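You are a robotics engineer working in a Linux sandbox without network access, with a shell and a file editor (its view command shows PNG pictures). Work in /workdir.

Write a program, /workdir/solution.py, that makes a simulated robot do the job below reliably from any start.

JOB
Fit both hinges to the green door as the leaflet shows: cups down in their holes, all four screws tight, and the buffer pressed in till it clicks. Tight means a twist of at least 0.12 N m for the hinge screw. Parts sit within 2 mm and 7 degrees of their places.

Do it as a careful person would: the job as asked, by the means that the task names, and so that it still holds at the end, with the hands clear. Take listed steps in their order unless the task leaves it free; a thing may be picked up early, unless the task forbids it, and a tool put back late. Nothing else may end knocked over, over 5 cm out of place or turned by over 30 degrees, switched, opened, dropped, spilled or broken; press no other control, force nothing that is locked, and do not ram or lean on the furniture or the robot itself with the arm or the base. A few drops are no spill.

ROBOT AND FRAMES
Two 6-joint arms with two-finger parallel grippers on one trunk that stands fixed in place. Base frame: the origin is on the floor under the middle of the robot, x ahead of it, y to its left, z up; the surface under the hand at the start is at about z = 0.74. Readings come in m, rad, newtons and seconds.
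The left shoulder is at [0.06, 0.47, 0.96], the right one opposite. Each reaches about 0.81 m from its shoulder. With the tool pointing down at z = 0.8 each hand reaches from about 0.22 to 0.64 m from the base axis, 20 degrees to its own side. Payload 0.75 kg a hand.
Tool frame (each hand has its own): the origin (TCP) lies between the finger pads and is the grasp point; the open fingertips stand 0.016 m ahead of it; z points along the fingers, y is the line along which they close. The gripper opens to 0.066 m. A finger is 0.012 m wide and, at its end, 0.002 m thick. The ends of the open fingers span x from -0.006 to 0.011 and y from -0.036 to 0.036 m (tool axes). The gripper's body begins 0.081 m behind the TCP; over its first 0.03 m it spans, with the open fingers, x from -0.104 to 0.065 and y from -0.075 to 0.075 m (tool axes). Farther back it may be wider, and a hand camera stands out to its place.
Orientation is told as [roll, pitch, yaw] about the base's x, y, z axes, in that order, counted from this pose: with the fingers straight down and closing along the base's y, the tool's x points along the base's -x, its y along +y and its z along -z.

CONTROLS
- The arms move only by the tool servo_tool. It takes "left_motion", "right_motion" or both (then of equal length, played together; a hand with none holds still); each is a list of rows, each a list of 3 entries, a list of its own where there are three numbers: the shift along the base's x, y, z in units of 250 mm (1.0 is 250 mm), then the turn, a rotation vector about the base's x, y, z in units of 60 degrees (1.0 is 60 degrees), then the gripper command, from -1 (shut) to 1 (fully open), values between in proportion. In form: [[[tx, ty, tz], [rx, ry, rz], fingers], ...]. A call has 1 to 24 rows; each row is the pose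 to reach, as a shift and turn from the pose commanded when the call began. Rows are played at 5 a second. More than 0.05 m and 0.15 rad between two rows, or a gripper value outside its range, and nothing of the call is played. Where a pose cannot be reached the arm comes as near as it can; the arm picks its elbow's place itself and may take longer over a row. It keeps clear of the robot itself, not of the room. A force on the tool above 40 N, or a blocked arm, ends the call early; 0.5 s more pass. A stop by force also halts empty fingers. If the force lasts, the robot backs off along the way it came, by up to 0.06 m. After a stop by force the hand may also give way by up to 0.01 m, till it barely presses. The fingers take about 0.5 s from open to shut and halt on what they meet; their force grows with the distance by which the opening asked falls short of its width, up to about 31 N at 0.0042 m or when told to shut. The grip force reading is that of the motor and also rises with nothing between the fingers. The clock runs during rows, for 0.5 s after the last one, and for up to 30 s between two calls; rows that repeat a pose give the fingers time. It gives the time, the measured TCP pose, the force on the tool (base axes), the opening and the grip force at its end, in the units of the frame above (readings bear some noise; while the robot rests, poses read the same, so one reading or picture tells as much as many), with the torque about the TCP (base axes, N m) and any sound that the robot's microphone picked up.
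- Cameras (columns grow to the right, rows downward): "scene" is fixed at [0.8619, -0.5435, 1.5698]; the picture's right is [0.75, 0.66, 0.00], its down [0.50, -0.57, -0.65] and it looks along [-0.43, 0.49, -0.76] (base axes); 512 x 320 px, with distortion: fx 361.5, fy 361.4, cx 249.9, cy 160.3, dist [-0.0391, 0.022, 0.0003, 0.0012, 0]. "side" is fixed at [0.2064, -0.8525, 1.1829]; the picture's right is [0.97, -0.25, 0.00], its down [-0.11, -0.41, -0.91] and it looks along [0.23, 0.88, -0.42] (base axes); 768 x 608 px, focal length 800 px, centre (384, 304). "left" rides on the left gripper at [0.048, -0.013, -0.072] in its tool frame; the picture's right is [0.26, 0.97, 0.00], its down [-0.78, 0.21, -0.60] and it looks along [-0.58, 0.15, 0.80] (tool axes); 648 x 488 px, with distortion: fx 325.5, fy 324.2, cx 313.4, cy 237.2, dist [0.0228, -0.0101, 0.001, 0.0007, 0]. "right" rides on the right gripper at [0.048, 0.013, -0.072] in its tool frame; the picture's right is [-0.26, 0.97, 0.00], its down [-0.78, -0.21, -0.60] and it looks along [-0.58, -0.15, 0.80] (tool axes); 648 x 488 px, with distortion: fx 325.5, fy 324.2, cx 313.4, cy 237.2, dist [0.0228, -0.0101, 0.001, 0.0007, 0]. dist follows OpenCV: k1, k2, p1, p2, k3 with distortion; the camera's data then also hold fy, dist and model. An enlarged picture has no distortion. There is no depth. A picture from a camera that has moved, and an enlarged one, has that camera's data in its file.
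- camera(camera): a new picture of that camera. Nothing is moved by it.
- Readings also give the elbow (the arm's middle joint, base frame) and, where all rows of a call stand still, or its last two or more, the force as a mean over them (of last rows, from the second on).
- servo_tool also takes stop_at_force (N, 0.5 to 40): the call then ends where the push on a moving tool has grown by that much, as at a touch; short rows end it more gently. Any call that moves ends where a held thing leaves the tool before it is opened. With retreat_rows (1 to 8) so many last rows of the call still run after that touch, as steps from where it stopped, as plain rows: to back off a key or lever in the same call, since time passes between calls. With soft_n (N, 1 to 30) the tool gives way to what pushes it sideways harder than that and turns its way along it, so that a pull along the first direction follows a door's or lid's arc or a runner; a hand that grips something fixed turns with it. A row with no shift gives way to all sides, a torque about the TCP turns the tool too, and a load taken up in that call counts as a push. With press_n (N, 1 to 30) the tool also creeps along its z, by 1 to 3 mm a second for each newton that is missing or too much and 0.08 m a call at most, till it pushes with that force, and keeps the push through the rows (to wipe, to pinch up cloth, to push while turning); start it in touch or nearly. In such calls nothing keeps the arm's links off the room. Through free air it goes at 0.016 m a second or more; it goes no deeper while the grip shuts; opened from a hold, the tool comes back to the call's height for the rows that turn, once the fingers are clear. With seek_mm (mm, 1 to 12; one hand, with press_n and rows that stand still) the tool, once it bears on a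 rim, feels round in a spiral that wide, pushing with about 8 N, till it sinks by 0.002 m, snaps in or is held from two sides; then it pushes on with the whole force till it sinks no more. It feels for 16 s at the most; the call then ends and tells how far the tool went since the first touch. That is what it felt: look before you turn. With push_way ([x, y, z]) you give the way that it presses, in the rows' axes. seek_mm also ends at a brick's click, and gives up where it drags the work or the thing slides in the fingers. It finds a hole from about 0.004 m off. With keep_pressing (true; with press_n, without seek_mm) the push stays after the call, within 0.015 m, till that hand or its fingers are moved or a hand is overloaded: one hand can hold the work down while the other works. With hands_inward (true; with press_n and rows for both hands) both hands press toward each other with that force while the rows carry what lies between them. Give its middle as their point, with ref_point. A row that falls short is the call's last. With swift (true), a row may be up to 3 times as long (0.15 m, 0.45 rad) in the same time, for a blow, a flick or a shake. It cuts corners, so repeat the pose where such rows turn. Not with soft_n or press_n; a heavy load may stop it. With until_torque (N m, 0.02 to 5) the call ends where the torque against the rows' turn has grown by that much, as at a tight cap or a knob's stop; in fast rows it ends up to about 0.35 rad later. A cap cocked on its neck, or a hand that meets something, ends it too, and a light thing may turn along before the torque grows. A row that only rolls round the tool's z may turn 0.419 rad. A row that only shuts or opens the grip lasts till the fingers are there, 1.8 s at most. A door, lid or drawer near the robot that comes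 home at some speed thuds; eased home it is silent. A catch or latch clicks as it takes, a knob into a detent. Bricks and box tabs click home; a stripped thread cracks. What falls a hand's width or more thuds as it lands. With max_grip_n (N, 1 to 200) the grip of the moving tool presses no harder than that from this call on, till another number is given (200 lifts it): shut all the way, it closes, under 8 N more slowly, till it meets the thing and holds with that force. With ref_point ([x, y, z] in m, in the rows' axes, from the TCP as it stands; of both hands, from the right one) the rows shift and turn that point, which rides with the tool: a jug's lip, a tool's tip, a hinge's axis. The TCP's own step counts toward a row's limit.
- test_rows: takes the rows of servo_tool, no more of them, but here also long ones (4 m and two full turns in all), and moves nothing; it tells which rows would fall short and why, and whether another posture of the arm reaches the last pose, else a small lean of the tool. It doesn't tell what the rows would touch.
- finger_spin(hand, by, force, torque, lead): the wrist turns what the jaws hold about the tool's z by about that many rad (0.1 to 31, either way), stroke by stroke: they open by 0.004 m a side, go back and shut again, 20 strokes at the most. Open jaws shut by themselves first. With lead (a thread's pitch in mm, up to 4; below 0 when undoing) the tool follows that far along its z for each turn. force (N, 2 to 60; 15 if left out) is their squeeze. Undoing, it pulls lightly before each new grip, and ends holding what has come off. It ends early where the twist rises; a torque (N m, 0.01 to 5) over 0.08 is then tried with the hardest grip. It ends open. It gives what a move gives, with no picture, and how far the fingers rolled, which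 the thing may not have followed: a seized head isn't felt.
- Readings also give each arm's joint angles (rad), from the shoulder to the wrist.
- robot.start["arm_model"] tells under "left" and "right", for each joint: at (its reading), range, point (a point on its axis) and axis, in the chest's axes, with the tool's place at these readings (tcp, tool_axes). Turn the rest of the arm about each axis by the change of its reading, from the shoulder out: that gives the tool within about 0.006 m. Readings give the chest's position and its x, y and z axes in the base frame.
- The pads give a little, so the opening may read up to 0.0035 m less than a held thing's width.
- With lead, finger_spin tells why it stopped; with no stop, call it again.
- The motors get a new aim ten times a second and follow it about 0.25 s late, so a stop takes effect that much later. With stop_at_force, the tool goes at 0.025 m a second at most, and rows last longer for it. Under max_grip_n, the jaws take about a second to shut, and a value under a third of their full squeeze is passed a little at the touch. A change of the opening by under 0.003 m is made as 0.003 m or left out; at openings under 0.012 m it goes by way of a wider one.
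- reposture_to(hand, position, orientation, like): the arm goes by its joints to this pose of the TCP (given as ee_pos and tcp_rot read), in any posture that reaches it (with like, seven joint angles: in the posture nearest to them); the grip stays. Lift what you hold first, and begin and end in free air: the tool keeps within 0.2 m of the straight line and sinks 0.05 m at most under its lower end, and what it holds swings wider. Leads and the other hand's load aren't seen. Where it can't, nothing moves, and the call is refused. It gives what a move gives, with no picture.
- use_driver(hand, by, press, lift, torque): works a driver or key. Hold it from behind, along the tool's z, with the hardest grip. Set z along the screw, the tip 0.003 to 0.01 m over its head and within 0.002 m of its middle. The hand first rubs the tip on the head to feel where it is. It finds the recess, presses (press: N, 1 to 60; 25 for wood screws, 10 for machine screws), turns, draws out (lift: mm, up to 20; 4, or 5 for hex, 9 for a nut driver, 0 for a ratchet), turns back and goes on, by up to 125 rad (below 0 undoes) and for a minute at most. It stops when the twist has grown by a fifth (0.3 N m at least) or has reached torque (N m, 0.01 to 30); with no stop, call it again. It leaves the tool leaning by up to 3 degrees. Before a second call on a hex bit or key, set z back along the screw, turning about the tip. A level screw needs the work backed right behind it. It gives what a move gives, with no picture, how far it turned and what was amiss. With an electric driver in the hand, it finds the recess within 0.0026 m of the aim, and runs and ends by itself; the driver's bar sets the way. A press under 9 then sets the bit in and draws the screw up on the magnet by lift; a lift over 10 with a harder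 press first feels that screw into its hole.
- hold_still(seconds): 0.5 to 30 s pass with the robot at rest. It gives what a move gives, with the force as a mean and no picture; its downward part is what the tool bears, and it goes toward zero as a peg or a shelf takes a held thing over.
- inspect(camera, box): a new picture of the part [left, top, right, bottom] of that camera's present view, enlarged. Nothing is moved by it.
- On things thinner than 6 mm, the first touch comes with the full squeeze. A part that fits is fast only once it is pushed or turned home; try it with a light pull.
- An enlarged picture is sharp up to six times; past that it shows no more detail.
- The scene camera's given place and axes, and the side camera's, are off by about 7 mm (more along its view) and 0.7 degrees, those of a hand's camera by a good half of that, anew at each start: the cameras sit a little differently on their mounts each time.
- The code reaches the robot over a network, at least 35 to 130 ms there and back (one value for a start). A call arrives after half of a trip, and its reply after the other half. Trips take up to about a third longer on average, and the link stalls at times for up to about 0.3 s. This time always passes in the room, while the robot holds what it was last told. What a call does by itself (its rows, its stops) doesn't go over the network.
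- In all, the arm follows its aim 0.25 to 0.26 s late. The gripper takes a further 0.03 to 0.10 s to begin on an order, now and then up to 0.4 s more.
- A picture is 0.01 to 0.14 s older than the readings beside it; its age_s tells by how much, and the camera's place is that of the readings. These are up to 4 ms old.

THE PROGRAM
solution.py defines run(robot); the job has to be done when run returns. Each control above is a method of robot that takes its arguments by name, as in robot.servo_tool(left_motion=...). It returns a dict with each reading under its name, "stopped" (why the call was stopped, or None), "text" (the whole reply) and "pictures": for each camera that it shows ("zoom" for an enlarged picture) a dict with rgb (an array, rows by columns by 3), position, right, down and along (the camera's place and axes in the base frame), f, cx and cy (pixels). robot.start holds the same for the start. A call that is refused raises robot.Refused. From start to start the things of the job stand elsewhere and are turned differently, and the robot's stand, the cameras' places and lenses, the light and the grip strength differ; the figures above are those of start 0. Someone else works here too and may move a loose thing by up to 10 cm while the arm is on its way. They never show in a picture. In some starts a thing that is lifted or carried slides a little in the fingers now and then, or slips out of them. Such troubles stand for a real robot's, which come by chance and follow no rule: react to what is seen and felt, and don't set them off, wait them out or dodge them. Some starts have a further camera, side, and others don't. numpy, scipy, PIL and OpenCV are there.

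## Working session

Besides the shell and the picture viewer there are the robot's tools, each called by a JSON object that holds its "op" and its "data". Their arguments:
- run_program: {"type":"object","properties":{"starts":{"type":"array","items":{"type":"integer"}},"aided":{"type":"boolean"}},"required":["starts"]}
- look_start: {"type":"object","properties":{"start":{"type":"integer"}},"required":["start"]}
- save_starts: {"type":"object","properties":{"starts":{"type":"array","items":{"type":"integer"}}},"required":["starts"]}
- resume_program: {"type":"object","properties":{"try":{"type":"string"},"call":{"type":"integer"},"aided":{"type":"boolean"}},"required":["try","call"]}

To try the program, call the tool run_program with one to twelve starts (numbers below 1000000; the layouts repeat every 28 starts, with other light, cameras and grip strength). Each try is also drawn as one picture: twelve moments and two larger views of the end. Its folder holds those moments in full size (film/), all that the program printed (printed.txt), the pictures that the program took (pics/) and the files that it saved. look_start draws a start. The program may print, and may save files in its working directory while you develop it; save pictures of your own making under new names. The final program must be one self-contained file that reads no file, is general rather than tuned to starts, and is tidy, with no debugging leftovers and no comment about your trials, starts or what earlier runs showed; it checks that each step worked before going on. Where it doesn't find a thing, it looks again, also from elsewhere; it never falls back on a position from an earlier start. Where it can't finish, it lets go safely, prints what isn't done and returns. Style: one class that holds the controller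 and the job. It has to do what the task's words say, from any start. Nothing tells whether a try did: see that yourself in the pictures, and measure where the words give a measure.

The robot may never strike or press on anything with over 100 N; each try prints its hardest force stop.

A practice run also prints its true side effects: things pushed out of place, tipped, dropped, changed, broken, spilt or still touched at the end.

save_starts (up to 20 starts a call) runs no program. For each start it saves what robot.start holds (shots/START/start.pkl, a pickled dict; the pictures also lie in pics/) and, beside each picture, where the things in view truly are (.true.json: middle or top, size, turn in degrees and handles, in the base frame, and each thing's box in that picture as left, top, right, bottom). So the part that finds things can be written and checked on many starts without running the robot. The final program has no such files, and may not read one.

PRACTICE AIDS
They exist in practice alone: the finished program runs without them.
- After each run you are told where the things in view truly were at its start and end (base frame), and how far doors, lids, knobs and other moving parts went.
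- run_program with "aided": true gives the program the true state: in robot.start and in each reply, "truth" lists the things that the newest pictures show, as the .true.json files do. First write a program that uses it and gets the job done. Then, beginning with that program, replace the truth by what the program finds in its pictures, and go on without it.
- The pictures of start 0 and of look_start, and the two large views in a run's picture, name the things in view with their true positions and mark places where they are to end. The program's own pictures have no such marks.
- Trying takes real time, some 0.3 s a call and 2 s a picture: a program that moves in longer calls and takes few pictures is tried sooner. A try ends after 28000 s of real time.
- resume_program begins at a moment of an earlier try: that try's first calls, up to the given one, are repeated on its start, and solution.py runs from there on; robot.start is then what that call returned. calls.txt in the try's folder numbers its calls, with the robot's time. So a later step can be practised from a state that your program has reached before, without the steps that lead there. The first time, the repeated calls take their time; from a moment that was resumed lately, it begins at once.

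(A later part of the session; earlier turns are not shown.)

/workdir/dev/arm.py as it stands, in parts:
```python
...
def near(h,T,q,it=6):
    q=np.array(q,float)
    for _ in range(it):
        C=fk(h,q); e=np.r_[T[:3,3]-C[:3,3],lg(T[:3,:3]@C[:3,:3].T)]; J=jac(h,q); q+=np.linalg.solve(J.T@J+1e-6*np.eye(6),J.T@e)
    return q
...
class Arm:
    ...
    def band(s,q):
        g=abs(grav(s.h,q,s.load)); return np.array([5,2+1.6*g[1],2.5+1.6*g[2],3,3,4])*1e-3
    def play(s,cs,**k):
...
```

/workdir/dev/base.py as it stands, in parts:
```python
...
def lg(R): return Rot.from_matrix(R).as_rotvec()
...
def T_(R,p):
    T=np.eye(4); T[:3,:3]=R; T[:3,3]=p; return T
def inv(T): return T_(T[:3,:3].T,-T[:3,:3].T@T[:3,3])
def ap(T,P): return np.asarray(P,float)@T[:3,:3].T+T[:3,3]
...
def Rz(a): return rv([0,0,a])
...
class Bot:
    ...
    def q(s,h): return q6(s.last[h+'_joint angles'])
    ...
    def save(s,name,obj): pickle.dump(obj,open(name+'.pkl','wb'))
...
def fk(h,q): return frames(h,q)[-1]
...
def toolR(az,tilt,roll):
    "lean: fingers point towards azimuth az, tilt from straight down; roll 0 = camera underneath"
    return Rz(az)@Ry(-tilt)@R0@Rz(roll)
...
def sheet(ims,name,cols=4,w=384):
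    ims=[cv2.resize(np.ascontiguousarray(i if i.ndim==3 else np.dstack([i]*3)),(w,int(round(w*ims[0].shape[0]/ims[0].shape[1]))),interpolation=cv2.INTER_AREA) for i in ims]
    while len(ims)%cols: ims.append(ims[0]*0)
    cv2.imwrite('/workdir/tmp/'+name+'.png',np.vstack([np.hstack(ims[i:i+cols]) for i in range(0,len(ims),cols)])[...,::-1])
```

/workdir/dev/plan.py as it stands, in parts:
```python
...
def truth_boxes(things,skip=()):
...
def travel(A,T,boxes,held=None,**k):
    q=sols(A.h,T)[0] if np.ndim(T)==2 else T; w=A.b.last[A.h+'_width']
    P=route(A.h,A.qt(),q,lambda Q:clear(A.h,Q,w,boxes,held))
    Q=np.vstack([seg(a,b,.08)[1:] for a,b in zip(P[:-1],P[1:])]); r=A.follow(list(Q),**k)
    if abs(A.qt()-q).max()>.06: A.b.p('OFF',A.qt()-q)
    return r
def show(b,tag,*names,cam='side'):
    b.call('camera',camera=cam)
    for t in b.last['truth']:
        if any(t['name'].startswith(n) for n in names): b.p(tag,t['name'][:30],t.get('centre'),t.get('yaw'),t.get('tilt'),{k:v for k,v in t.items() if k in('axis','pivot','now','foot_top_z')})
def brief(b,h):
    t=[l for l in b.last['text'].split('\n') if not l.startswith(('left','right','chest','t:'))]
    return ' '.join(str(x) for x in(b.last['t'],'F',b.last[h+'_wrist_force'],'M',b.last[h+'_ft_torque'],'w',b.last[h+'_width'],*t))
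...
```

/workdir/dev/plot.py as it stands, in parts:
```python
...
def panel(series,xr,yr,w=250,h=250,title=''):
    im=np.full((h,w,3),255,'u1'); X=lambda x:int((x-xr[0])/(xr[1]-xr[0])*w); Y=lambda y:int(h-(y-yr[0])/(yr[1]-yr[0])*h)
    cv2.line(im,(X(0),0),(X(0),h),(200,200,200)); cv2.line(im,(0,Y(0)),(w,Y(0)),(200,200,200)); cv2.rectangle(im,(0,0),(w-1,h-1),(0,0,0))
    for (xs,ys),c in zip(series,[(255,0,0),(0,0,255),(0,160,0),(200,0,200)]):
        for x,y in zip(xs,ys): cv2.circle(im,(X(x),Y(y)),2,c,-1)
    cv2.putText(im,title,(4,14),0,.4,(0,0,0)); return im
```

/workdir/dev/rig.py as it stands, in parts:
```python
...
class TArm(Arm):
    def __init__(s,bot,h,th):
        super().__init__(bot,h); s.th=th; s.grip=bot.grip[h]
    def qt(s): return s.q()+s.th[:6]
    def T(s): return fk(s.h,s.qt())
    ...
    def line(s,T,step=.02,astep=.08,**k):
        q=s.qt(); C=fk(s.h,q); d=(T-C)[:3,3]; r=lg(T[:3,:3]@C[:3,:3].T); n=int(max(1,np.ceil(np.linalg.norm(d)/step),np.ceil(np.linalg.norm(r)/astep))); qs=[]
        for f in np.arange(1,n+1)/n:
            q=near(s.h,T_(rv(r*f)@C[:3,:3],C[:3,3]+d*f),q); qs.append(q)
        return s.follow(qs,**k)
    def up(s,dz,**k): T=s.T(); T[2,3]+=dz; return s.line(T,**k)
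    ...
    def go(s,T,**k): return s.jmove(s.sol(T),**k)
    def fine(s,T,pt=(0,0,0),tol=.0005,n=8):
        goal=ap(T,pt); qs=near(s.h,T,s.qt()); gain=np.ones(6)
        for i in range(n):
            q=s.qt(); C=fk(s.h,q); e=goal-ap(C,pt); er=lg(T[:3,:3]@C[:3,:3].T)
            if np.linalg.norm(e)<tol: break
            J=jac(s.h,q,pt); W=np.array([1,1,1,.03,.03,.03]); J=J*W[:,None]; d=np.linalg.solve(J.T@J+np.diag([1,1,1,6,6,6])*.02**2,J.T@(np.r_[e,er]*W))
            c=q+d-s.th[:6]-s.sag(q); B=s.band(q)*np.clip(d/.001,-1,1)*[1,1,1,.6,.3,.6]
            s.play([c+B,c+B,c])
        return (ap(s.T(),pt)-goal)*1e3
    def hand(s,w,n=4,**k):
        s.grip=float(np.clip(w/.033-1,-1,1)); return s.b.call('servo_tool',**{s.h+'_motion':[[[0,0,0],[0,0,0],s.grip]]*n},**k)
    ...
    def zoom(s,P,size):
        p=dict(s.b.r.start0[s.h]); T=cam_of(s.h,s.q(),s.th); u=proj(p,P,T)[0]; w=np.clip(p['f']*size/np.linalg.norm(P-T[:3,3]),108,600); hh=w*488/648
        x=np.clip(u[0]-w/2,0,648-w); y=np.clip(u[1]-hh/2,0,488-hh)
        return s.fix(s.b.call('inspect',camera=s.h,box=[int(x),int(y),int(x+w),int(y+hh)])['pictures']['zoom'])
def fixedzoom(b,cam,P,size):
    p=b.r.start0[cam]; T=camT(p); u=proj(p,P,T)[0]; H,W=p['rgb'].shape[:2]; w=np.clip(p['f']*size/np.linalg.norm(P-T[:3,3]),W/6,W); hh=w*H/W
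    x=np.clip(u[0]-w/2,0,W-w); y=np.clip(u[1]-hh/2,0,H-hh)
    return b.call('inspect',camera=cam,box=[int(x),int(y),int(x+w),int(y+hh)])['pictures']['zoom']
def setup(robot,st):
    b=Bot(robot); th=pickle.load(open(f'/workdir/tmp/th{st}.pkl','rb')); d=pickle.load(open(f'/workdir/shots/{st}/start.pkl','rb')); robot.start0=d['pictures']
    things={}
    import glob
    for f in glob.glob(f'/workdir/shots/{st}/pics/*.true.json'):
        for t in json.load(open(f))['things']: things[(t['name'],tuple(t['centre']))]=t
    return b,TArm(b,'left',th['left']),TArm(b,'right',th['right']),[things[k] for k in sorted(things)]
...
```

```bash
cd /workdir; cat $(ls -d runs/* | tail -1)/log.txt; ls -la tmp/a.png
```

```text
[-0.11  0.    0.03]
[ 0.87  0.69  1.63 -2.05  0.86 -0.71]
above electric cross screwdriver [0.561, -0.097, 0.919] -86.0 2 {'foot_top_z': [0.851, 0.987]}
above electric cross screwdriver sha [0.56, -0.1, 0.815] None None {'axis': [0.02, 0.02, 1.0], 'pivot': [0.559, -0.101, 0.766], 'now': 0.3}
0 49.2 F [2.3, 2.5, -4.6] M [-0.03, 0.09, 0.02] w 0.0417 [556.56 -99.19 762.98]
0 electric cross screwdriver sha [0.556, -0.098, 0.812] None None {'axis': [0.0, 0.0, 1.0], 'pivot': [0.556, -0.098, 0.762], 'now': 0.3}
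4 50.7 F [1.2, 1.6, -4.2] M [0.02, -0.04, 0.0] w 0.0417 [556.37 -98.74 762.79]
4 electric cross screwdriver sha [0.556, -0.097, 0.811] None None {'axis': [0.0, 0.0, 1.0], 'pivot': [0.556, -0.097, 0.762], 'now': 0.3}
8 52.2 F [0.6, 0.9, -3.6] M [-0.01, -0.02, -0.04] w 0.0417 [ 554.73 -101.99  759.  ]
8 electric cross screwdriver sha [0.554, -0.1, 0.807] None None {'axis': [0.01, 0.01, 1.0], 'pivot': [0.554, -0.1, 0.758], 'now': 0.3}
12 53.6 F [-0.5, 1.2, 0.5] M [0.0, 0.05, -0.05] w 0.0417 [ 555.18 -101.62  758.68]
12 electric cross screwdriver sha [0.555, -0.1, 0.807] None None {'axis': [0.01, 0.0, 1.0], 'pivot': [0.554, -0.1, 0.758], 'now': -0.0}
16 55.0 F [-1.8, -1.4, 5.0] M [0.13, 0.02, 0.05] w 0.0417 [ 555.17 -102.06  758.63]
16 electric cross screwdriver sha [0.554, -0.1, 0.807] None None {'axis': [0.01, 0.0, 1.0], 'pivot': [0.554, -0.1, 0.758], 'now': -0.2}
20 56.5 F [-1.8, -1.6, 7.9] M [0.14, 0.06, -0.03] w 0.0417 [ 555.08 -101.31  758.55]
20 electric cross screwdriver sha [0.554, -0.099, 0.807] None None {'axis': [0.01, 0.01, 1.0], 'pivot': [0.554, -0.1, 0.758], 'now': -407.0}
0 58.6 F [-1.4, -1.6, -4.3] M [0.01, 0.06, 0.08] w 0.0417 [ 556.95 -100.11  760.84]
0 electric cross screwdriver sha [0.556, -0.099, 0.809] None None {'axis': [0.0, 0.0, 1.0], 'pivot': [0.556, -0.099, 0.76], 'now': -658.1}
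137.2 F [3.6, 3.1, -2.2] M [-0.04, -0.26, 0.05] w 0.0417 turned: 0.0 stopped: nothing hangs on the bit [597.9  -76.15 760.74]
-rw-r--r-- 1 agent agent 577688 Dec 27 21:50 tmp/a.png
```

```bash
cd /workdir
cd dev; python3 -c "
from base import *
P=pickle.load(open('../tmp/P011.pkl','rb'))
sheet([P[i]['rgb'] for i in (16,17,18,19,20,8)],'a',3,520)"; ls -la ../tmp/a.png
```

```text
-rw-r--r-- 1 agent agent 1517095 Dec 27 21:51 ../tmp/a.png
```

View /workdir/tmp/a.png

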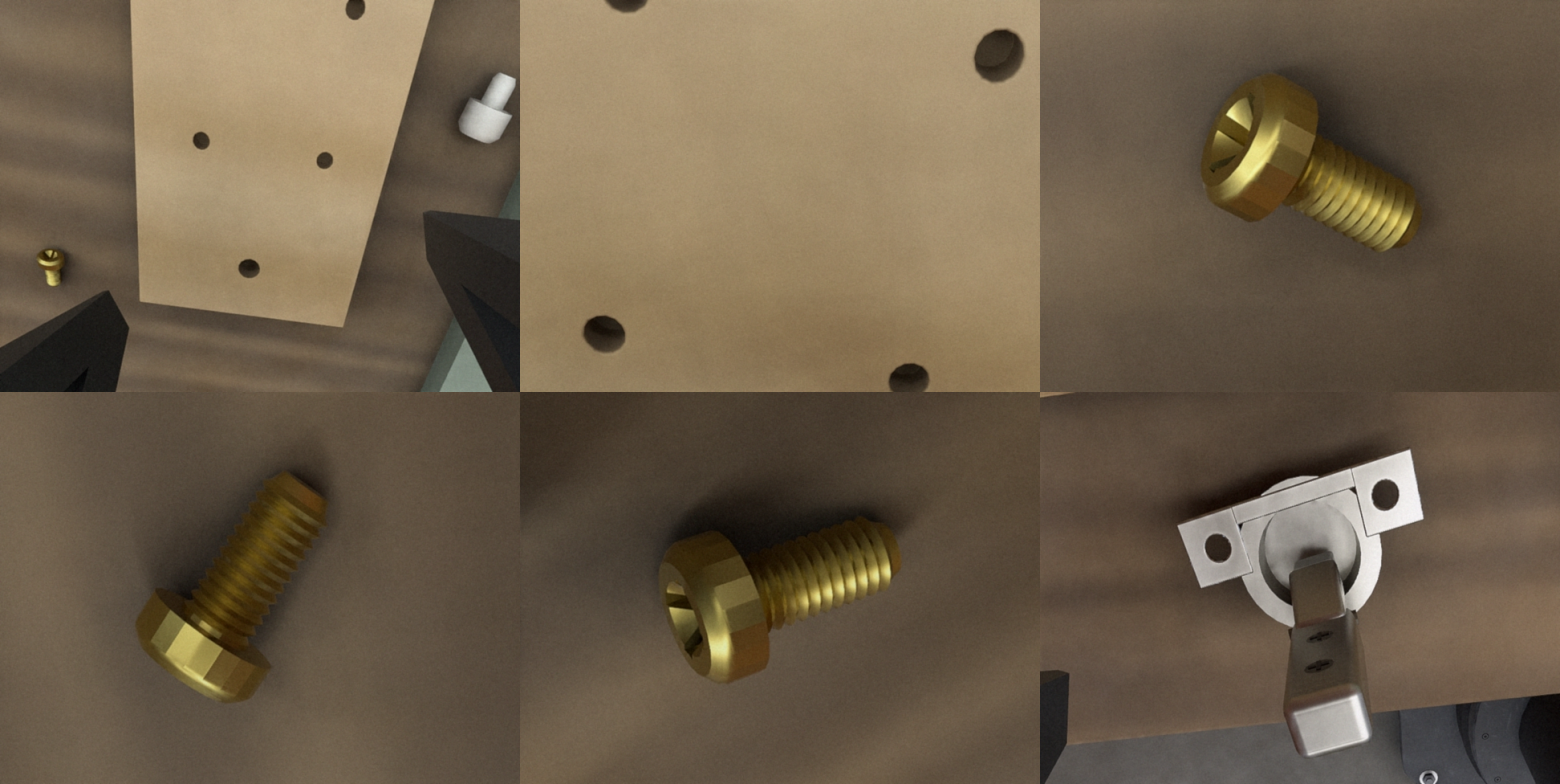

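```bash
cd /workdir; cat > dev/exp.py <<'E'
from plan import *
def run(robot):
    b,L,R,th=setup(robot,9); out=[]; boxes=truth_boxes(th,skip=[(.675,-.316)]); R.load=.5; R.cmd=fk('right',R.q()-R.sag(R.q()))
    T0=R.T(); tip=ap(inv(T0),[.675,-.316,.827]); 
    def at(P,t): Rm=Rz(46*D)@Rz(6*D)@Ry(-t*D)@Rz(-6*D)@T0[:3,:3]; return T_(Rm,np.array(P)-Rm@tip)
    def at(P,t): Rm=Rz(52*D)@Ry(-t*D)@Rz(174*D)@T0[:3,:3]; return T_(Rm,np.array(P)-Rm@tip)
    t=68; u=Rz(52*D)@Ry(-t*D)@[0,0,1]; M=np.array([.4639,-.4385,.746])
    b.p(at(M,t),ik('right',at(M,t)))
    held=np.array([np.r_[ap(inv(T0),[.675,-.316,.827+z]),r] for z,r in((0,.003),(.03,.003),(.06,.004),(.1,.022),(.14,.022),(.2,.022))])
    R.up(.04)
    travel(R,at(M+u*.02+[0,0,.03],t),boxes,held)
    for d in(.02,.01,.006,.003,0,-.002):
        e=R.fine(at(M+u*d,t),tip); b.p(d,e,brief(b,'right')); out.append(R.zoom(M,.06)); show(b,d,'electric cross screwdriver s','hinge screw',cam='right')
    R.up(.03,step=.005); out.append(R.zoom(ap(R.T(),tip),.1));show(b,d,'electric cross screwdriver s','hinge screw',cam='right')
    out.append(fixedzoom(b,'side',R.T()[:3,3]-[0,0,.03],.35))
    b.save('pics',out); sheet([p['rgb'] for p in out],'a',4,390)
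E
rm -f tmp/a.png
```

```text
(no output)
```

{"op": "resume_program", "data": {"try": "013_start9", "call": 27, "aided": true}}

```text
start 9: the program ran to its end; ended at 103 s after 67 calls; force stops 0; side effects: dr tools power is still touched; picture: runs/015_start9/film.png
truly, at the start (base frame, m): concealed hinge middle [0.367, 0.286, 0.783], turned 100.0 degrees; concealed hinge middle [0.511, 0.436, 0.783], turned 157.0 degrees; hinge screw middle [0.469, -0.432, 0.744], turned 95.0 degrees; hinge screw middle [0.402, -0.437, 0.744], turned -177.0 degrees; hinge screw middle [0.335, -0.115, 0.744], turned 168.0 degrees; hinge screw middle [0.513, -0.386, 0.744], turned -54.0 degrees; door buffer middle [0.421, -0.222, 0.748], turned 171.0 degrees; screw block middle [0.445, -0.3, 0.749], turned -90.0 degrees; electric cross screwdriver middle [0.675, -0.316, 0.899], turned -84.0 degrees; way bar (green end pushed in: it drives in; red: o middle [0.67, -0.316, 0.848], slid to 0.005 (shut -0.005, open 0.005); wall unit door middle [0.505, 0.0, 0.749], turned -90.0 degrees; cross screwdriver middle [0.684, -0.399, 0.841], turned -84.0 degrees; electric cross screwdriver shaft middle [0.676, -0.316, 0.795], turned to -0.0 degrees (shut 0.0, open 360.0); tool block middle [0.68, -0.358, 0.775], turned -84.0 degrees
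truly, at the end (base frame, m): concealed hinge middle [0.367, 0.286, 0.783], turned 100.0 degrees; concealed hinge middle [0.511, 0.436, 0.783], turned 157.0 degrees; hinge screw middle [0.47, -0.429, 0.744], turned 97.0 degrees; hinge screw middle [0.402, -0.437, 0.744], turned -177.0 degrees; hinge screw middle [0.335, -0.115, 0.744], turned 168.0 degrees; hinge screw middle [0.513, -0.386, 0.744], turned -54.0 degrees; door buffer middle [0.421, -0.222, 0.748], turned 171.0 degrees; way bar (green end pushed in: it drives in; red: o middle [0.41, -0.513, 0.825], slid to 0.005 (shut -0.005, open 0.005); electric cross screwdriver middle [0.382, -0.552, 0.841], turned 143.0 degrees; electric cross screwdriver shaft middle [0.437, -0.475, 0.799], turned to 0.3 degrees (shut 0.0, open 360.0); screw block middle [0.445, -0.3, 0.749], turned -90.0 degrees; cross screwdriver middle [0.684, -0.399, 0.841], turned -84.0 degrees; tool block middle [0.68, -0.358, 0.775], turned -84.0 degrees; wall unit door middle [0.505, 0.0, 0.749], turned -90.0 degrees
truly, parts that move: way bar (green end pushed in: it drives in; red: o slides from -5 (shut) to 5 (open) mm: 5 at the start, 5 to 5 on the way, 5 at the end; electric cross screwdriver shaft turns from 0 (shut) to 360 (open) degrees: -0 at the start, -0 to 0.3 on the way, 0.3 at the end
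```

```bash
cd /workdir; cat $(ls -d runs/* | tail -1)/log.txt; ls -la tmp/a.png
```

```text
[[-0.61 -0.79 -0.11  0.4 ]
 [-0.77  0.62 -0.15 -0.52]
 [ 0.19 -0.01 -0.98  0.8 ]
 [ 0.    0.    0.    1.  ]] [array([-0.06,  0.37,  2.05, -0.22,  0.84, -0.81]), array([-0.06,  0.37,  2.05,  2.93, -0.84,  2.33])]
0.02 [-2.69  0.2   3.61] 52.7 F [0.4, -0.1, -4.3] M [0.11, -0.09, 0.0] w 0.0417
0.02 hinge screw [0.469, -0.432, 0.744] 95.0 77 {'foot_top_z': [0.736, 0.753]}
0.02 hinge screw [0.402, -0.437, 0.744] -177.0 77 {'foot_top_z': [0.736, 0.753]}
0.02 hinge screw [0.335, -0.115, 0.744] 168.0 77 {'foot_top_z': [0.736, 0.753]}
0.02 hinge screw [0.513, -0.386, 0.744] -54.0 77 {'foot_top_z': [0.736, 0.753]}
0.02 electric cross screwdriver sha [0.426, -0.491, 0.777] None None {'axis': [-0.54, -0.74, 0.4], 'pivot': [0.453, -0.454, 0.757], 'now': 0.3}
0.01 [-2.31  0.64  3.09] 62.3 F [-1.1, 0.3, -3.6] M [0.09, -0.07, -0.01] w 0.0417
0.01 hinge screw [0.469, -0.432, 0.744] 95.0 77 {'foot_top_z': [0.736, 0.753]}
0.01 hinge screw [0.402, -0.437, 0.744] -177.0 77 {'foot_top_z': [0.736, 0.753]}
0.01 hinge screw [0.335, -0.115, 0.744] 168.0 77 {'foot_top_z': [0.736, 0.753]}
0.01 hinge screw [0.513, -0.386, 0.744] -54.0 77 {'foot_top_z': [0.736, 0.753]}
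0.01 electric cross screwdriver sha [0.434, -0.483, 0.772] None None {'axis': [-0.53, -0.75, 0.4], 'pivot': [0.46, -0.446, 0.753], 'now': 0.3}
0.006 [-2.86  0.34  2.21] 72.1 F [0.8, -0.5, -5.0] M [0.09, -0.12, 0.03] w 0.0417
0.006 hinge screw [0.469, -0.432, 0.744] 95.0 77 {'foot_top_z': [0.736, 0.753]}
0.006 hinge screw [0.402, -0.437, 0.744] -177.0 77 {'foot_top_z': [0.736, 0.753]}
0.006 hinge screw [0.335, -0.115, 0.744] 168.0 77 {'foot_top_z': [0.736, 0.753]}
0.006 hinge screw [0.513, -0.386, 0.744] -54.0 77 {'foot_top_z': [0.736, 0.753]}
0.006 electric cross screwdriver sha [0.435, -0.48, 0.77] None None {'axis': [-0.53, -0.74, 0.4], 'pivot': [0.461, -0.444, 0.75], 'now': 0.3}
0.003 [-2.29 -0.22  2.58] 81.7 F [-0.6, 0.8, -3.9] M [0.13, -0.01, 0.04] w 0.0417
0.003 hinge screw [0.469, -0.432, 0.744] 95.0 77 {'foot_top_z': [0.736, 0.753]}
0.003 hinge screw [0.402, -0.437, 0.744] -177.0 77 {'foot_top_z': [0.736, 0.753]}
0.003 hinge screw [0.335, -0.115, 0.744] 168.0 77 {'foot_top_z': [0.736, 0.753]}
0.003 hinge screw [0.513, -0.386, 0.744] -54.0 77 {'foot_top_z': [0.736, 0.753]}
0.003 electric cross screwdriver sha [0.437, -0.479, 0.77] None None {'axis': [-0.53, -0.74, 0.4], 'pivot': [0.463, -0.442, 0.75], 'now': 0.3}
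0 [-3.13  0.    1.86] 91.2 F [0.7, -0.6, -4.4] M [0.04, -0.04, 0.04] w 0.0417
0 hinge screw [0.469, -0.431, 0.744] 95.0 77 {'foot_top_z': [0.736, 0.753]}
0 hinge screw [0.402, -0.437, 0.744] -177.0 77 {'foot_top_z': [0.736, 0.753]}
0 hinge screw [0.335, -0.115, 0.744] 168.0 77 {'foot_top_z': [0.736, 0.753]}
0 hinge screw [0.513, -0.386, 0.744] -54.0 77 {'foot_top_z': [0.736, 0.753]}
0 electric cross screwdriver sha [0.438, -0.476, 0.768] None None {'axis': [-0.53, -0.75, 0.4], 'pivot': [0.464, -0.439, 0.748], 'now': 0.3}
-0.002 [-2.96 -0.26  2.91] 100.7 F [-0.1, 0.1, -4.9] M [0.09, -0.09, 0.02] w 0.0417
-0.002 hinge screw [0.47, -0.429, 0.744] 97.0 77 {'foot_top_z': [0.736, 0.753]}
-0.002 hinge screw [0.402, -0.437, 0.744] -177.0 77 {'foot_top_z': [0.736, 0.753]}
-0.002 hinge screw [0.335, -0.115, 0.744] 168.0 77 {'foot_top_z': [0.736, 0.753]}
-0.002 hinge screw [0.513, -0.386, 0.744] -54.0 77 {'foot_top_z': [0.736, 0.753]}
-0.002 electric cross screwdriver sha [0.439, -0.475, 0.768] None None {'axis': [-0.53, -0.75, 0.4], 'pivot': [0.465, -0.438, 0.749], 'now': 0.3}
-0.002 hinge screw [0.47, -0.429, 0.744] 97.0 77 {'foot_top_z': [0.736, 0.753]}
-0.002 hinge screw [0.402, -0.437, 0.744] -177.0 77 {'foot_top_z': [0.736, 0.753]}
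-0.002 hinge screw [0.335, -0.115, 0.744] 168.0 77 {'foot_top_z': [0.736, 0.753]}
-0.002 hinge screw [0.513, -0.386, 0.744] -54.0 77 {'foot_top_z': [0.736, 0.753]}
-0.002 electric cross screwdriver sha [0.436, -0.475, 0.799] None None {'axis': [-0.52, -0.75, 0.41], 'pivot': [0.462, -0.438, 0.779], 'now': 0.3}
-rw-r--r-- 1 agent agent 1166559 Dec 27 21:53 tmp/a.png
```

View /workdir/tmp/a.png

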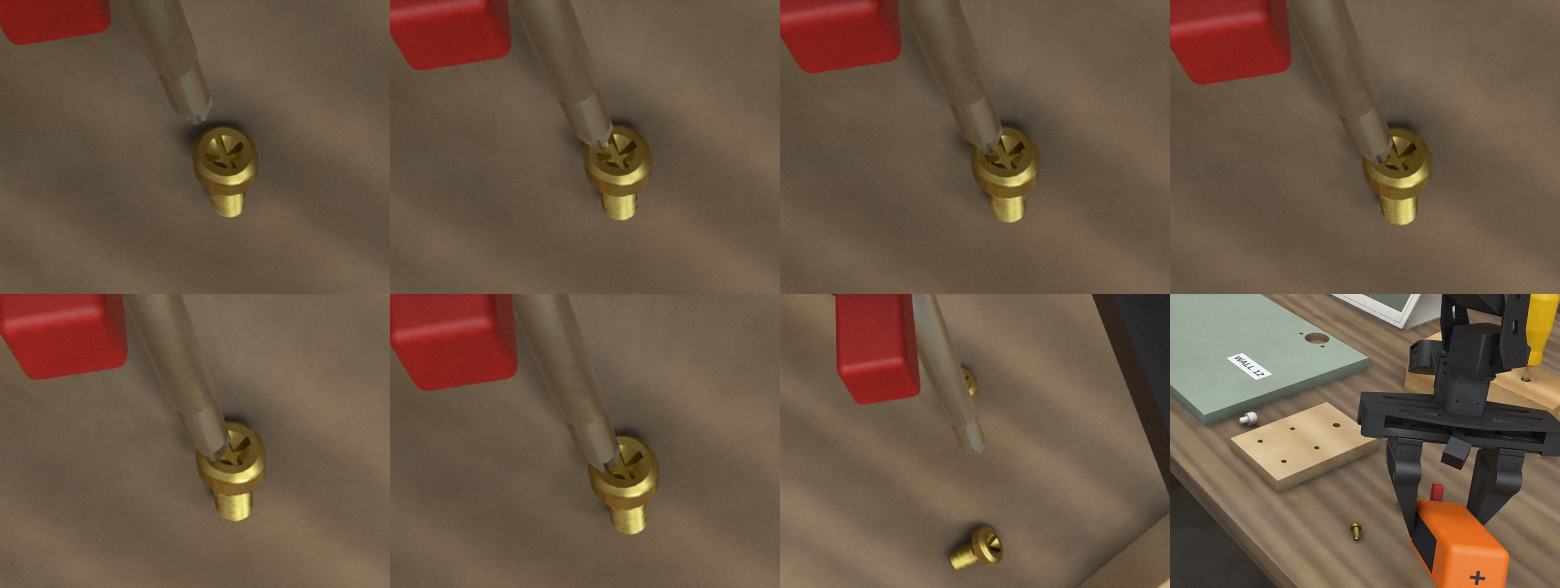

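```bash
cd /workdir; for d in 007_start9 008_start9 009_start9 010_start9; do echo == $d; ls runs/$d; head -c 2500 runs/$d/log.txt; done; cat dev/fr1.py
```

```text
== 007_start9
calls.txt
film
film.png
log.txt
pics
printed.txt
solution.py
== 008_start9
calls.txt
film
film.png
log.txt
pics
printed.txt
recs.pkl
solution.py
== 009_start9
calls.txt
film
film.png
log.txt
pics
printed.txt
solution.py
dither [-0.3 -0.6 -0.3] [2.9 1.1 2.3] [-3.   0.6 -1.7]
dither [-1.1 -0.9 -1.9] [3.1 1.6 3.7] [-1.6 -0.4  0.2]
dither [-0.  0.  0.] [-0.  -0.2  1.2] [1.5 0.9 1.1]
dither [-1.3 -0.3  1.2] [ 0.7 -0.5 -1.8] [ 0.6  1.7 -0.2]
dither [ 1.2 -1.1 -0.5] [0.3 1.6 3.4] [ 0.4  0.4 -0.4]
dither [ 2.2 -0.2  0.2] [-1.5  0.4 -0.3] [-0.7 -0.2 -0.7]
dither2 [-0.7 -1.4 -1.1] [2.1 0.9 0.6] [-1.1  0.5  1.5]
dither2 [-0.6 -0.5  0.4] [ 0.5 -0.  -2.2] [1.7 1.1 0.7]
dither2 [ 0.5 -0.5  2. ] [-0.6  1.1 -1.4] [-0.2  0.3 -0.5]
dither2 [-0.2 -0.1  2.2] [ 0.1  0.7 -0.9] [-1.3 -0.5 -2.6]
dither2 [0.5 0.2 0.7] [ 0.3  0.8 -1.7] [-0.7 -0.5  1.3]
dither2 [1.2 0.9 0.1] [-1.5 -0.5  0. ] [ 0.4  0.7 -0.3]
sign [-0.   1.1 -0.4] [-0.3  0.6  0.1] [-0.4  0.6  0.1] [ 0.2 -1.2  0.1] [-0.1  0.9  0.4]
sign [-1.7 -1.   0.2] [-1.3 -1.   0.1] [-2.2  0.1  0.1] [-0.8  0.3  0.3] [-1.3  0.1 -0.1]
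sign [-0.5  0.8  0.3] [-0.4  0.5  0.3] [-0.6  0.6  0.3] [0.2 1.3 0.9] [-0.9  1.2  1.2]
sign [0.4 0.9 0.4] [-0.2 -1.6  0.6] [-1.8 -0.1 -0.3] [1.4 1.3 0.6] [ 1.6 -1.3  0.6]
sign [-0.3 -0.9  0.5] [-0.3  1.   0.6] [-1.1 -0.7 -0.8] [-0.4 -0.6 -0.7] [ 0.7 -0.5 -0. ]
sign [-0.6  0.6  0.2] [ 0.5  1.5 -0.3] [-0.  -0.4 -0.1] [-0.4  0.9 -0.6] [ 0.5 -1.5  0.9]
== 010_start9
calls.txt
film
film.png
log.txt
pics
printed.txt
recs.pkl
solution.py
from kin2 import *
import sys
ims=[]
for run in sys.argv[1:]:
    R=pickle.load(open(f'../runs/{run}/recs.pkl','rb')); n=len(R)//3
    for k in range(3):
        S=R[k*n:(k+1)*n]; h=S[0][0]; q0=S[0][2]; im=np.full((260,1500,3),255,'u1')
        E=np.array([s[3]-s[2] for s in S])*1e3
        for j in range(6):
            cv2.line(im,(j*250,130),(j*250+240,130),(200,200,200))
            for i,s in enumerate(S):
                cv2.circle(im,(j*250+i*5,int(130-(s[2][j]-q0[j])*1500)),1,(0,0,255),-1); cv2.circle(im,(j*250+i*5,int(130-(s[3][j]-q0[j])*1500)),2,(255,0,0),-1)
        ims.append(im); up=E[9:12].mean(0); dn=E[24:31].mean(0)
        print(run,h,'half',abs(up-dn)/2,'mid',(up+dn)/2,'g',grav(h,q0))
        if run==sys.argv[1] and k==0:
            for i in list(range(0,16))+list(range(n-10,n)): print(S[i][1],S[i][5],E[i],S[i][6])
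sheet(ims,'a',1,1500)
```

```bash
cd /workdir; cat dev/plot.py; cat > dev/exp.py <<'E'
from plan import *
def run(robot):
    b,L,R,th=setup(robot,9); R.load=.4; R.cmd=fk('right',R.q()-R.sag(R.q()))
    T0=R.T(); tip=ap(inv(T0),[.675,-.316,.827])
    def at(P,az): Rm=Rz(az)@T0[:3,:3]; return T_(Rm,np.array(P)-Rm@tip)
    R.line(at([.6,-.316,.85],0)); R.line(at([.56,-.1,.81],.2)); c0=near('right',R.cmd,R.q()); rec=[]
    def go(c):
        R.play([c]); rec.append((c.copy(),R.q(),b.last['right_wrist_force'],b.last['right_ft_torque'],b.last['t']))
    for i in range(10): go(c0)
    for j in range(6):
        for k in list(range(0,25))+list(range(25,-25,-1))+list(range(-25,1,5)): go(c0+np.eye(6)[j]*k*1e-3)
    b.save('recs',rec)
E
rm -f tmp/a.png
```

```text
from base import *
def panel(series,xr,yr,w=250,h=250,title=''):
    im=np.full((h,w,3),255,'u1'); X=lambda x:int((x-xr[0])/(xr[1]-xr[0])*w); Y=lambda y:int(h-(y-yr[0])/(yr[1]-yr[0])*h)
    cv2.line(im,(X(0),0),(X(0),h),(200,200,200)); cv2.line(im,(0,Y(0)),(w,Y(0)),(200,200,200)); cv2.rectangle(im,(0,0),(w-1,h-1),(0,0,0))
    for (xs,ys),c in zip(series,[(255,0,0),(0,0,255),(0,160,0),(200,0,200)]):
        for x,y in zip(xs,ys): cv2.circle(im,(X(x),Y(y)),2,c,-1)
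    cv2.putText(im,title,(4,14),0,.4,(0,0,0)); return im
```

{"op": "resume_program", "data": {"try": "013_start9", "call": 27, "aided": true}}

```text
start 9: the program ran to its end; ended at 422 s after 498 calls; force stops 0; side effects: dr tools power is still touched; picture: runs/016_start9/film.png
truly, at the start (base frame, m): concealed hinge middle [0.367, 0.286, 0.783], turned 100.0 degrees; concealed hinge middle [0.511, 0.436, 0.783], turned 157.0 degrees; hinge screw middle [0.469, -0.432, 0.744], turned 95.0 degrees; hinge screw middle [0.402, -0.437, 0.744], turned -177.0 degrees; hinge screw middle [0.335, -0.115, 0.744], turned 168.0 degrees; hinge screw middle [0.513, -0.386, 0.744], turned -54.0 degrees; door buffer middle [0.421, -0.222, 0.748], turned 171.0 degrees; screw block middle [0.445, -0.3, 0.749], turned -90.0 degrees; electric cross screwdriver middle [0.675, -0.316, 0.899], turned -84.0 degrees; way bar (green end pushed in: it drives in; red: o middle [0.67, -0.316, 0.848], slid to 0.005 (shut -0.005, open 0.005); wall unit door middle [0.505, 0.0, 0.749], turned -90.0 degrees; cross screwdriver middle [0.684, -0.399, 0.841], turned -84.0 degrees; electric cross screwdriver shaft middle [0.676, -0.316, 0.795], turned to -0.0 degrees (shut 0.0, open 360.0); tool block middle [0.68, -0.358, 0.775], turned -84.0 degrees
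truly, at the end (base frame, m): concealed hinge middle [0.367, 0.286, 0.783], turned 100.0 degrees; concealed hinge middle [0.511, 0.436, 0.783], turned 157.0 degrees; hinge screw middle [0.469, -0.432, 0.744], turned 95.0 degrees; hinge screw middle [0.402, -0.437, 0.744], turned -177.0 degrees; hinge screw middle [0.335, -0.115, 0.744], turned 168.0 degrees; hinge screw middle [0.513, -0.386, 0.744], turned -54.0 degrees; door buffer middle [0.421, -0.222, 0.748], turned 171.0 degrees; way bar (green end pushed in: it drives in; red: o middle [0.555, -0.099, 0.92], slid to 0.005 (shut -0.005, open 0.005); electric cross screwdriver middle [0.559, -0.098, 0.971], turned -73.0 degrees; electric cross screwdriver shaft middle [0.56, -0.098, 0.867], turned to 0.3 degrees (shut 0.0, open 360.0); wall unit door middle [0.505, 0.0, 0.749], turned -90.0 degrees; screw block middle [0.445, -0.3, 0.749], turned -90.0 degrees; tool block middle [0.68, -0.358, 0.775], turned -84.0 degrees; cross screwdriver middle [0.684, -0.399, 0.841], turned -84.0 degrees; leaflet middle [0.845, 0.07, 0.873], turned -88.0 degrees
truly, parts that move: way bar (green end pushed in: it drives in; red: o slides from -5 (shut) to 5 (open) mm: 5 at the start, 5 to 5 on the way, 5 at the end; electric cross screwdriver shaft turns from 0 (shut) to 360 (open) degrees: -0 at the start, -0 to 0.3 on the way, 0.3 at the end
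```

```bash
cd /workdir/dev; cat > t1.py <<'E'
from plan import *
import glob,sys
R=pickle.load(open(sorted(glob.glob('../runs/*/recs.pkl'))[-1],'rb')); C=np.array([r[0] for r in R]); Q=np.array([r[1] for r in R]); n=len(R); print(n,C[0],R[-1][4]-R[0][4])
ims=[]
for j in range(6):
    im=np.full((170,1500,3),255,'u1'); m=(Q-C)[:,j].mean()
    for y in range(-20,21,10): cv2.line(im,(0,85-y*3),(1500,85-y*3),(220,220,220))
    for i in range(n):
        cv2.circle(im,(i*3,int(85-(C[i,j]-C[0,j])*3000)),1,(255,0,0),-1); cv2.circle(im,(i*3,int(85-(Q[i,j]-C[0,j]-m)*3000)),1,(0,0,255),-1)
    ims.append(im); print(j,m*1e3)
sheet(ims,'a',1,1500)
E
python3 t1.py; ls -la ../tmp/a.png
```

```text
496 [ 0.8   0.58  1.71 -2.4   0.72 -0.49] 382.40000000000003
0 1.208918608607564
1 13.81529780151308
2 12.728258701149175
3 14.452616415331567
4 -8.430631685299138
5 -14.22212139290042
-rw-r--r-- 1 agent agent 45077 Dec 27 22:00 ../tmp/a.png
```

View /workdir/tmp/a.png

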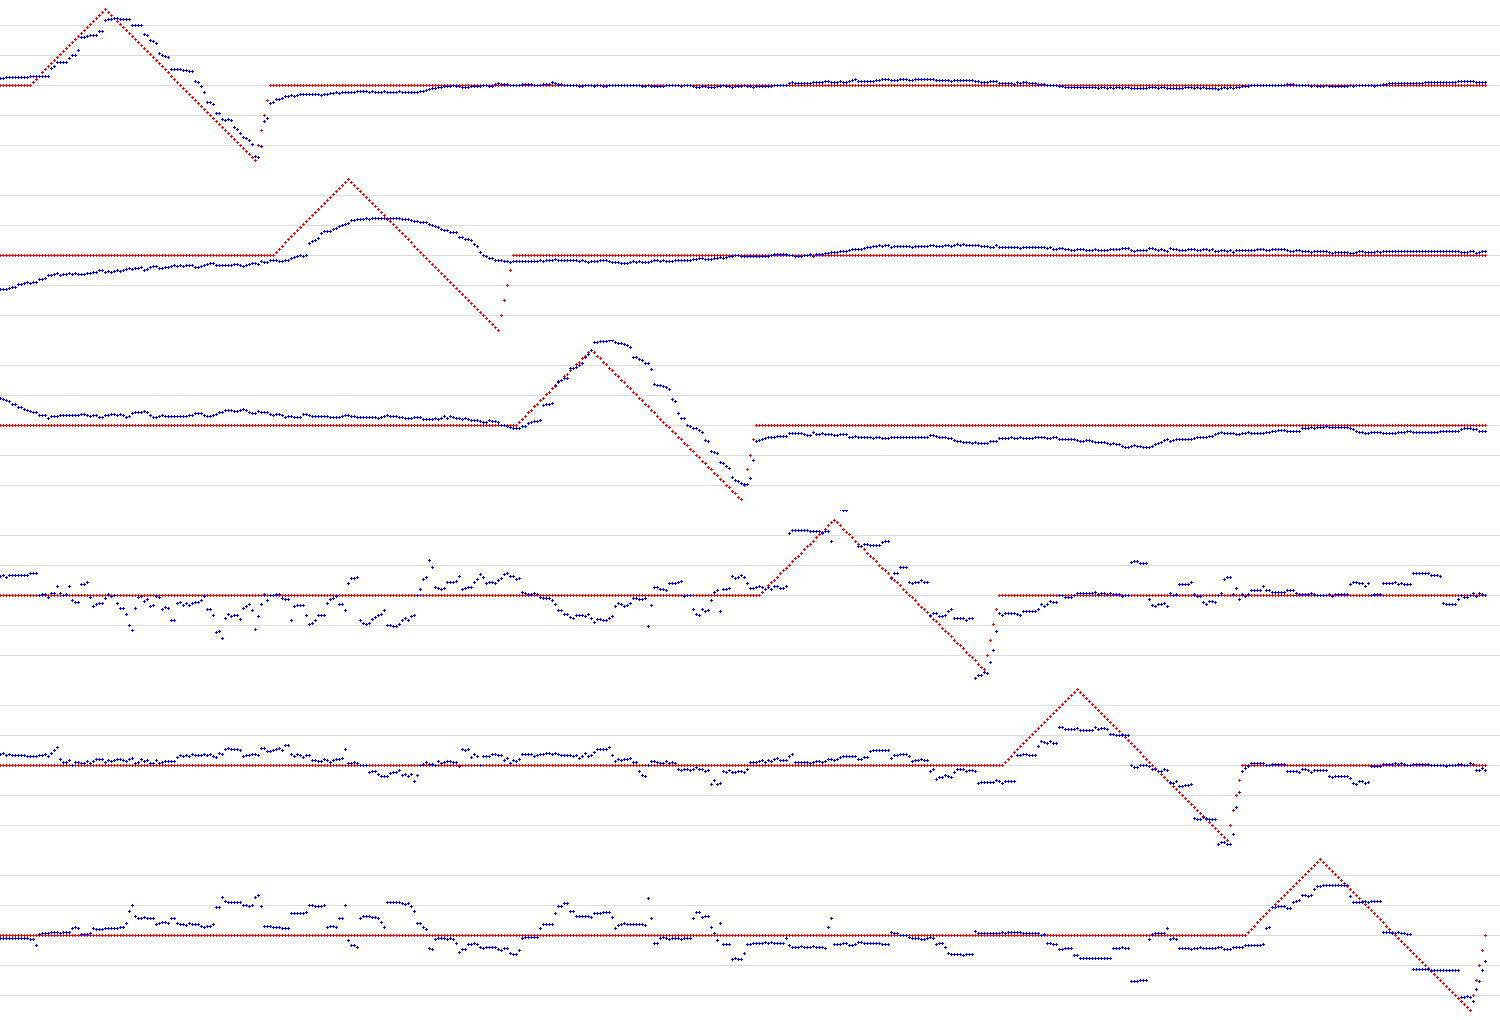

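```bash
cd /workdir/dev; cat > t1.py <<'E'
from plan import *
from plot import panel
import glob,sys
R=pickle.load(open(sorted(glob.glob('../runs/*/recs.pkl'))[-1],'rb')); C=np.array([r[0] for r in R]); Q=np.array([r[1] for r in R]); n=len(R)
tau=np.array([jac('right',r[1]).T@np.r_[r[2],r[3]] for r in R]); ims=[]
for j in range(6):
    e=(Q-C)[:,j]*1e3; e-=e.mean(); t=tau[:,j]-tau[:,j].mean(); k=np.polyfit(e,t,1); print(j,k[0]*1e3,np.std(t-np.polyval(k,e)),t.std(),e.std())
    ims.append(panel([(e,t)],(-25,25),np.array([-4,4])*t.std(),500,300,str(j)))
X=np.array([(fk('right',q)-fk('right',c))[:3,3] for q,c in zip(Q,C)])*1e3; A=np.array([lg(fk('right',q)[:3,:3]@fk('right',c)[:3,:3].T) for q,c in zip(Q,C)])*1e3
for Z,s in((X,8),(A,30)):
  for j in range(3): ims.append(panel([(np.arange(n),Z[:,j]-Z[:,j].mean())],(0,n),(-s,s),500,300,str(j)))
sheet(ims,'a',3,500)
E
python3 t1.py; ls -la ../tmp/a.png
```

```text
0 29.942143940450123 0.36529253380484955 0.37082443403717497 2.1312170895363254
1 63.126633155053526 0.36578108751451477 0.5184099830468355 5.819408126129915
2 21.453687867417408 0.33572246288298946 0.350617600260593 4.712918981351719
3 5.797621706837719 0.09744844376761698 0.10191477352644679 5.146927311309306
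4 7.623820433213925 0.17378930130418282 0.17589208993140298 3.5568161047854994
5 0.4499848690411003 0.02661316359837086 0.026717235454529715 5.235475797022258
-rw-r--r-- 1 agent agent 84759 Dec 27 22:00 ../tmp/a.png
```

View /workdir/tmp/a.png

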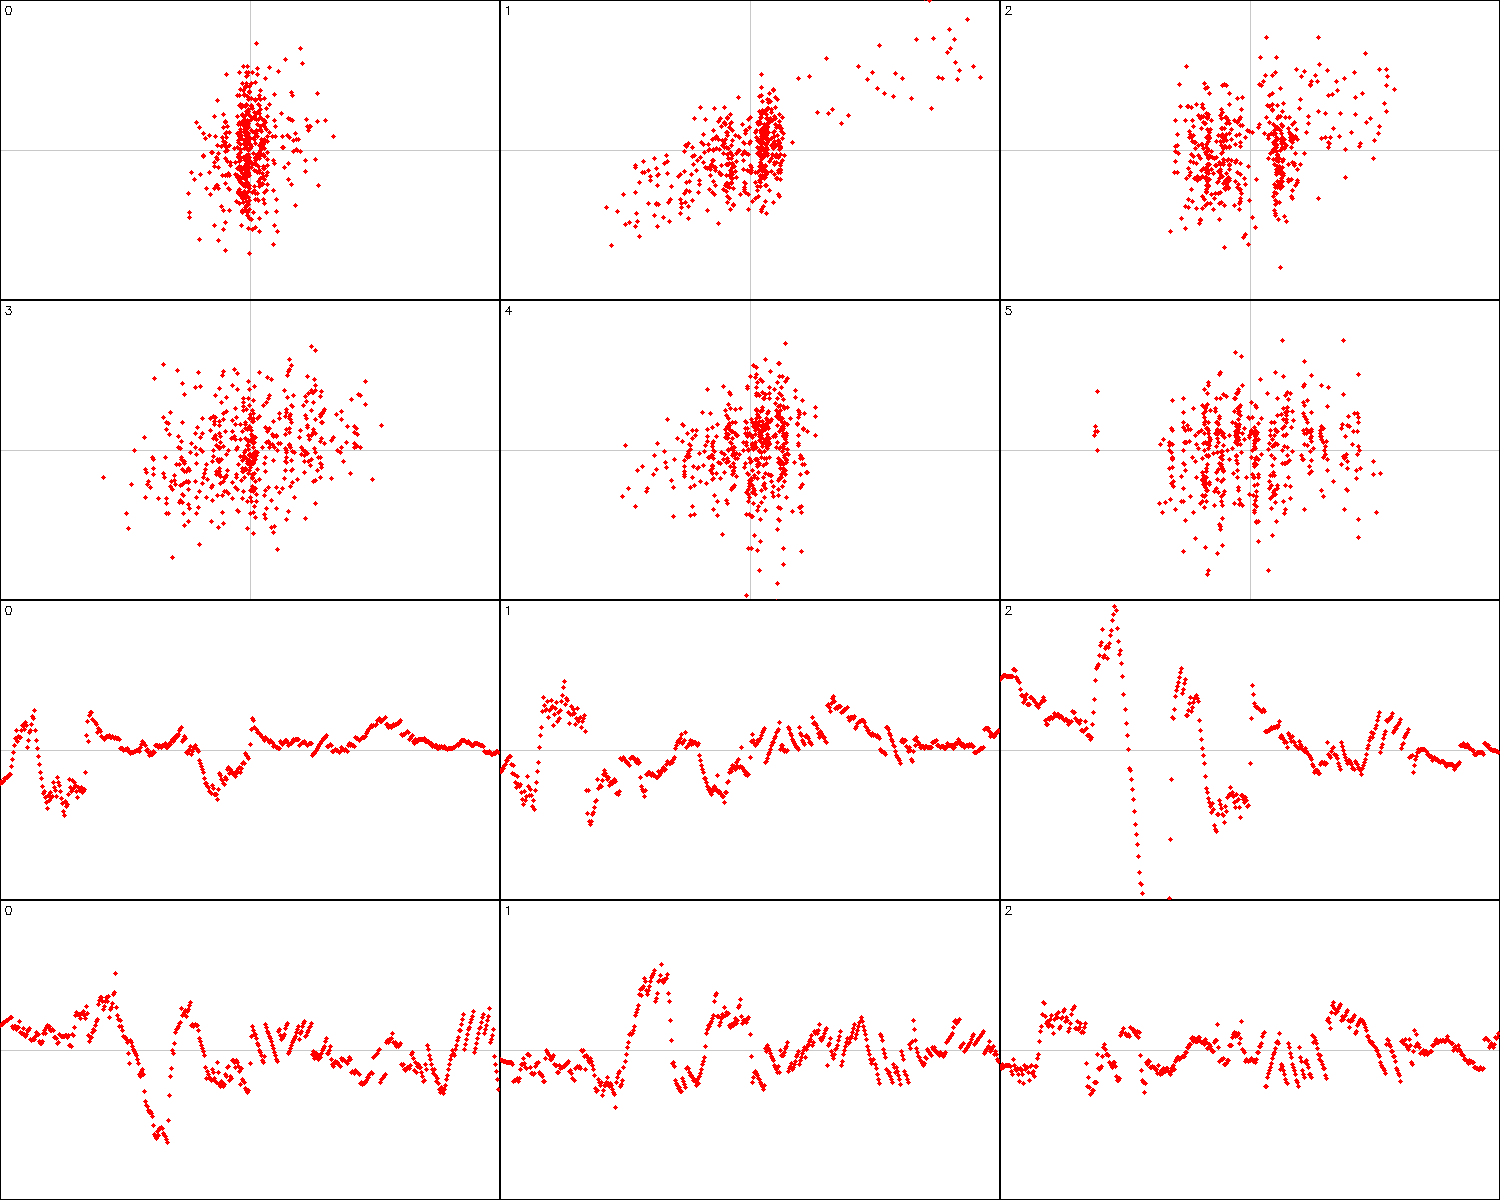

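```bash
cd /workdir
python3 - <<'E'
s=open('/workdir/dev/rig.py').read()
i=s.index('    def fine(');j=s.index('    def hand(')
s=s[:i]+'''    def step(s,T,pt=(0,0,0),rows=1,soft=1.,**k):
        q=s.qt(); C=fk(s.h,q); e=np.r_[ap(T,pt)-ap(C,pt),lg(T[:3,:3]@C[:3,:3].T)]
        W=np.array([1,1,1,.04,.04,.04]); J=jac(s.h,q,pt)*W[:,None]; d=np.linalg.solve(J.T@J+np.diag([1,4,1.5,.3,.3,.2])*.03**2,J.T@(e*W))
        u=np.clip(d/.0012,-1,1); B=s.band(q); hi,lo_=B+s.off[0],-B+s.off[1]
        c=q+d-s.th[:6]-s.sag(q)+(hi+lo_)/2+u*(hi-lo_)/2*[1,1,1,.6,.6,.6]
        s.play([c]*rows,**k); miss=np.clip(d-(s.qt()-q),-.006,.006)*[.5,.8,.7,.25,.25,.25]*soft
        s.off[0]+=miss*np.where(u>0,1,.3); s.off[1]+=miss*np.where(u<0,1,.3)
    def fine(s,T,pt=(0,0,0),tol=.0005,n=8,log=None):
        for i in range(n+1):
            e=ap(s.T(),pt)-ap(T,pt)
            if log is not None: log.append(np.linalg.norm(e)*1e3)
            if np.linalg.norm(e)<tol or i==n: return e*1e3
            s.step(T,pt)
'''+s[j:]
s=s.replace("s.th=th; s.grip","s.th=th; s.off=np.zeros((2,6)); s.grip")
open('/workdir/dev/rig.py','w').write(s)
E
cat > dev/exp.py <<'E'
from plan import *
def run(robot):
    b,L,R,th=setup(robot,9); R.load=.4; R.cmd=fk('right',R.q()-R.sag(R.q())); rng=np.random.default_rng(0)
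    T0=R.T(); tip=ap(inv(T0),[.675,-.316,.827])
    def at(P,az): Rm=Rz(az)@T0[:3,:3]; return T_(Rm,np.array(P)-Rm@tip)
    R.line(at([.6,-.316,.85],0))
    def test(A,T,pt):
        for i in range(6):
            G=T.copy(); G[:3,3]+=rng.uniform(-.004,.004,3); lg_=[]; A.fine(G,pt,tol=0,n=10,log=lg_); b.p(np.round(lg_,1),np.round(lg(A.T()[:3,:3]@G[:3,:3].T)/D,1))
        b.p('off',A.off*1e3,A.qt())
    for P,az in(([.56,-.1,.81],.2),([.6,.08,.81],.5)):
        R.line(at(P,az)); test(R,at(P,az),tip)
    for P,az,t,ro in(([.6,.1,.83],-.4,45,0),([.4,.2,.83],1,20,1)):
        T=T_(toolR(az,t*D,ro),P); travel(L,T,[]); test(L,T,[0,0,.015])
E
rm -f tmp/a.png
```

```text
(no output)
```

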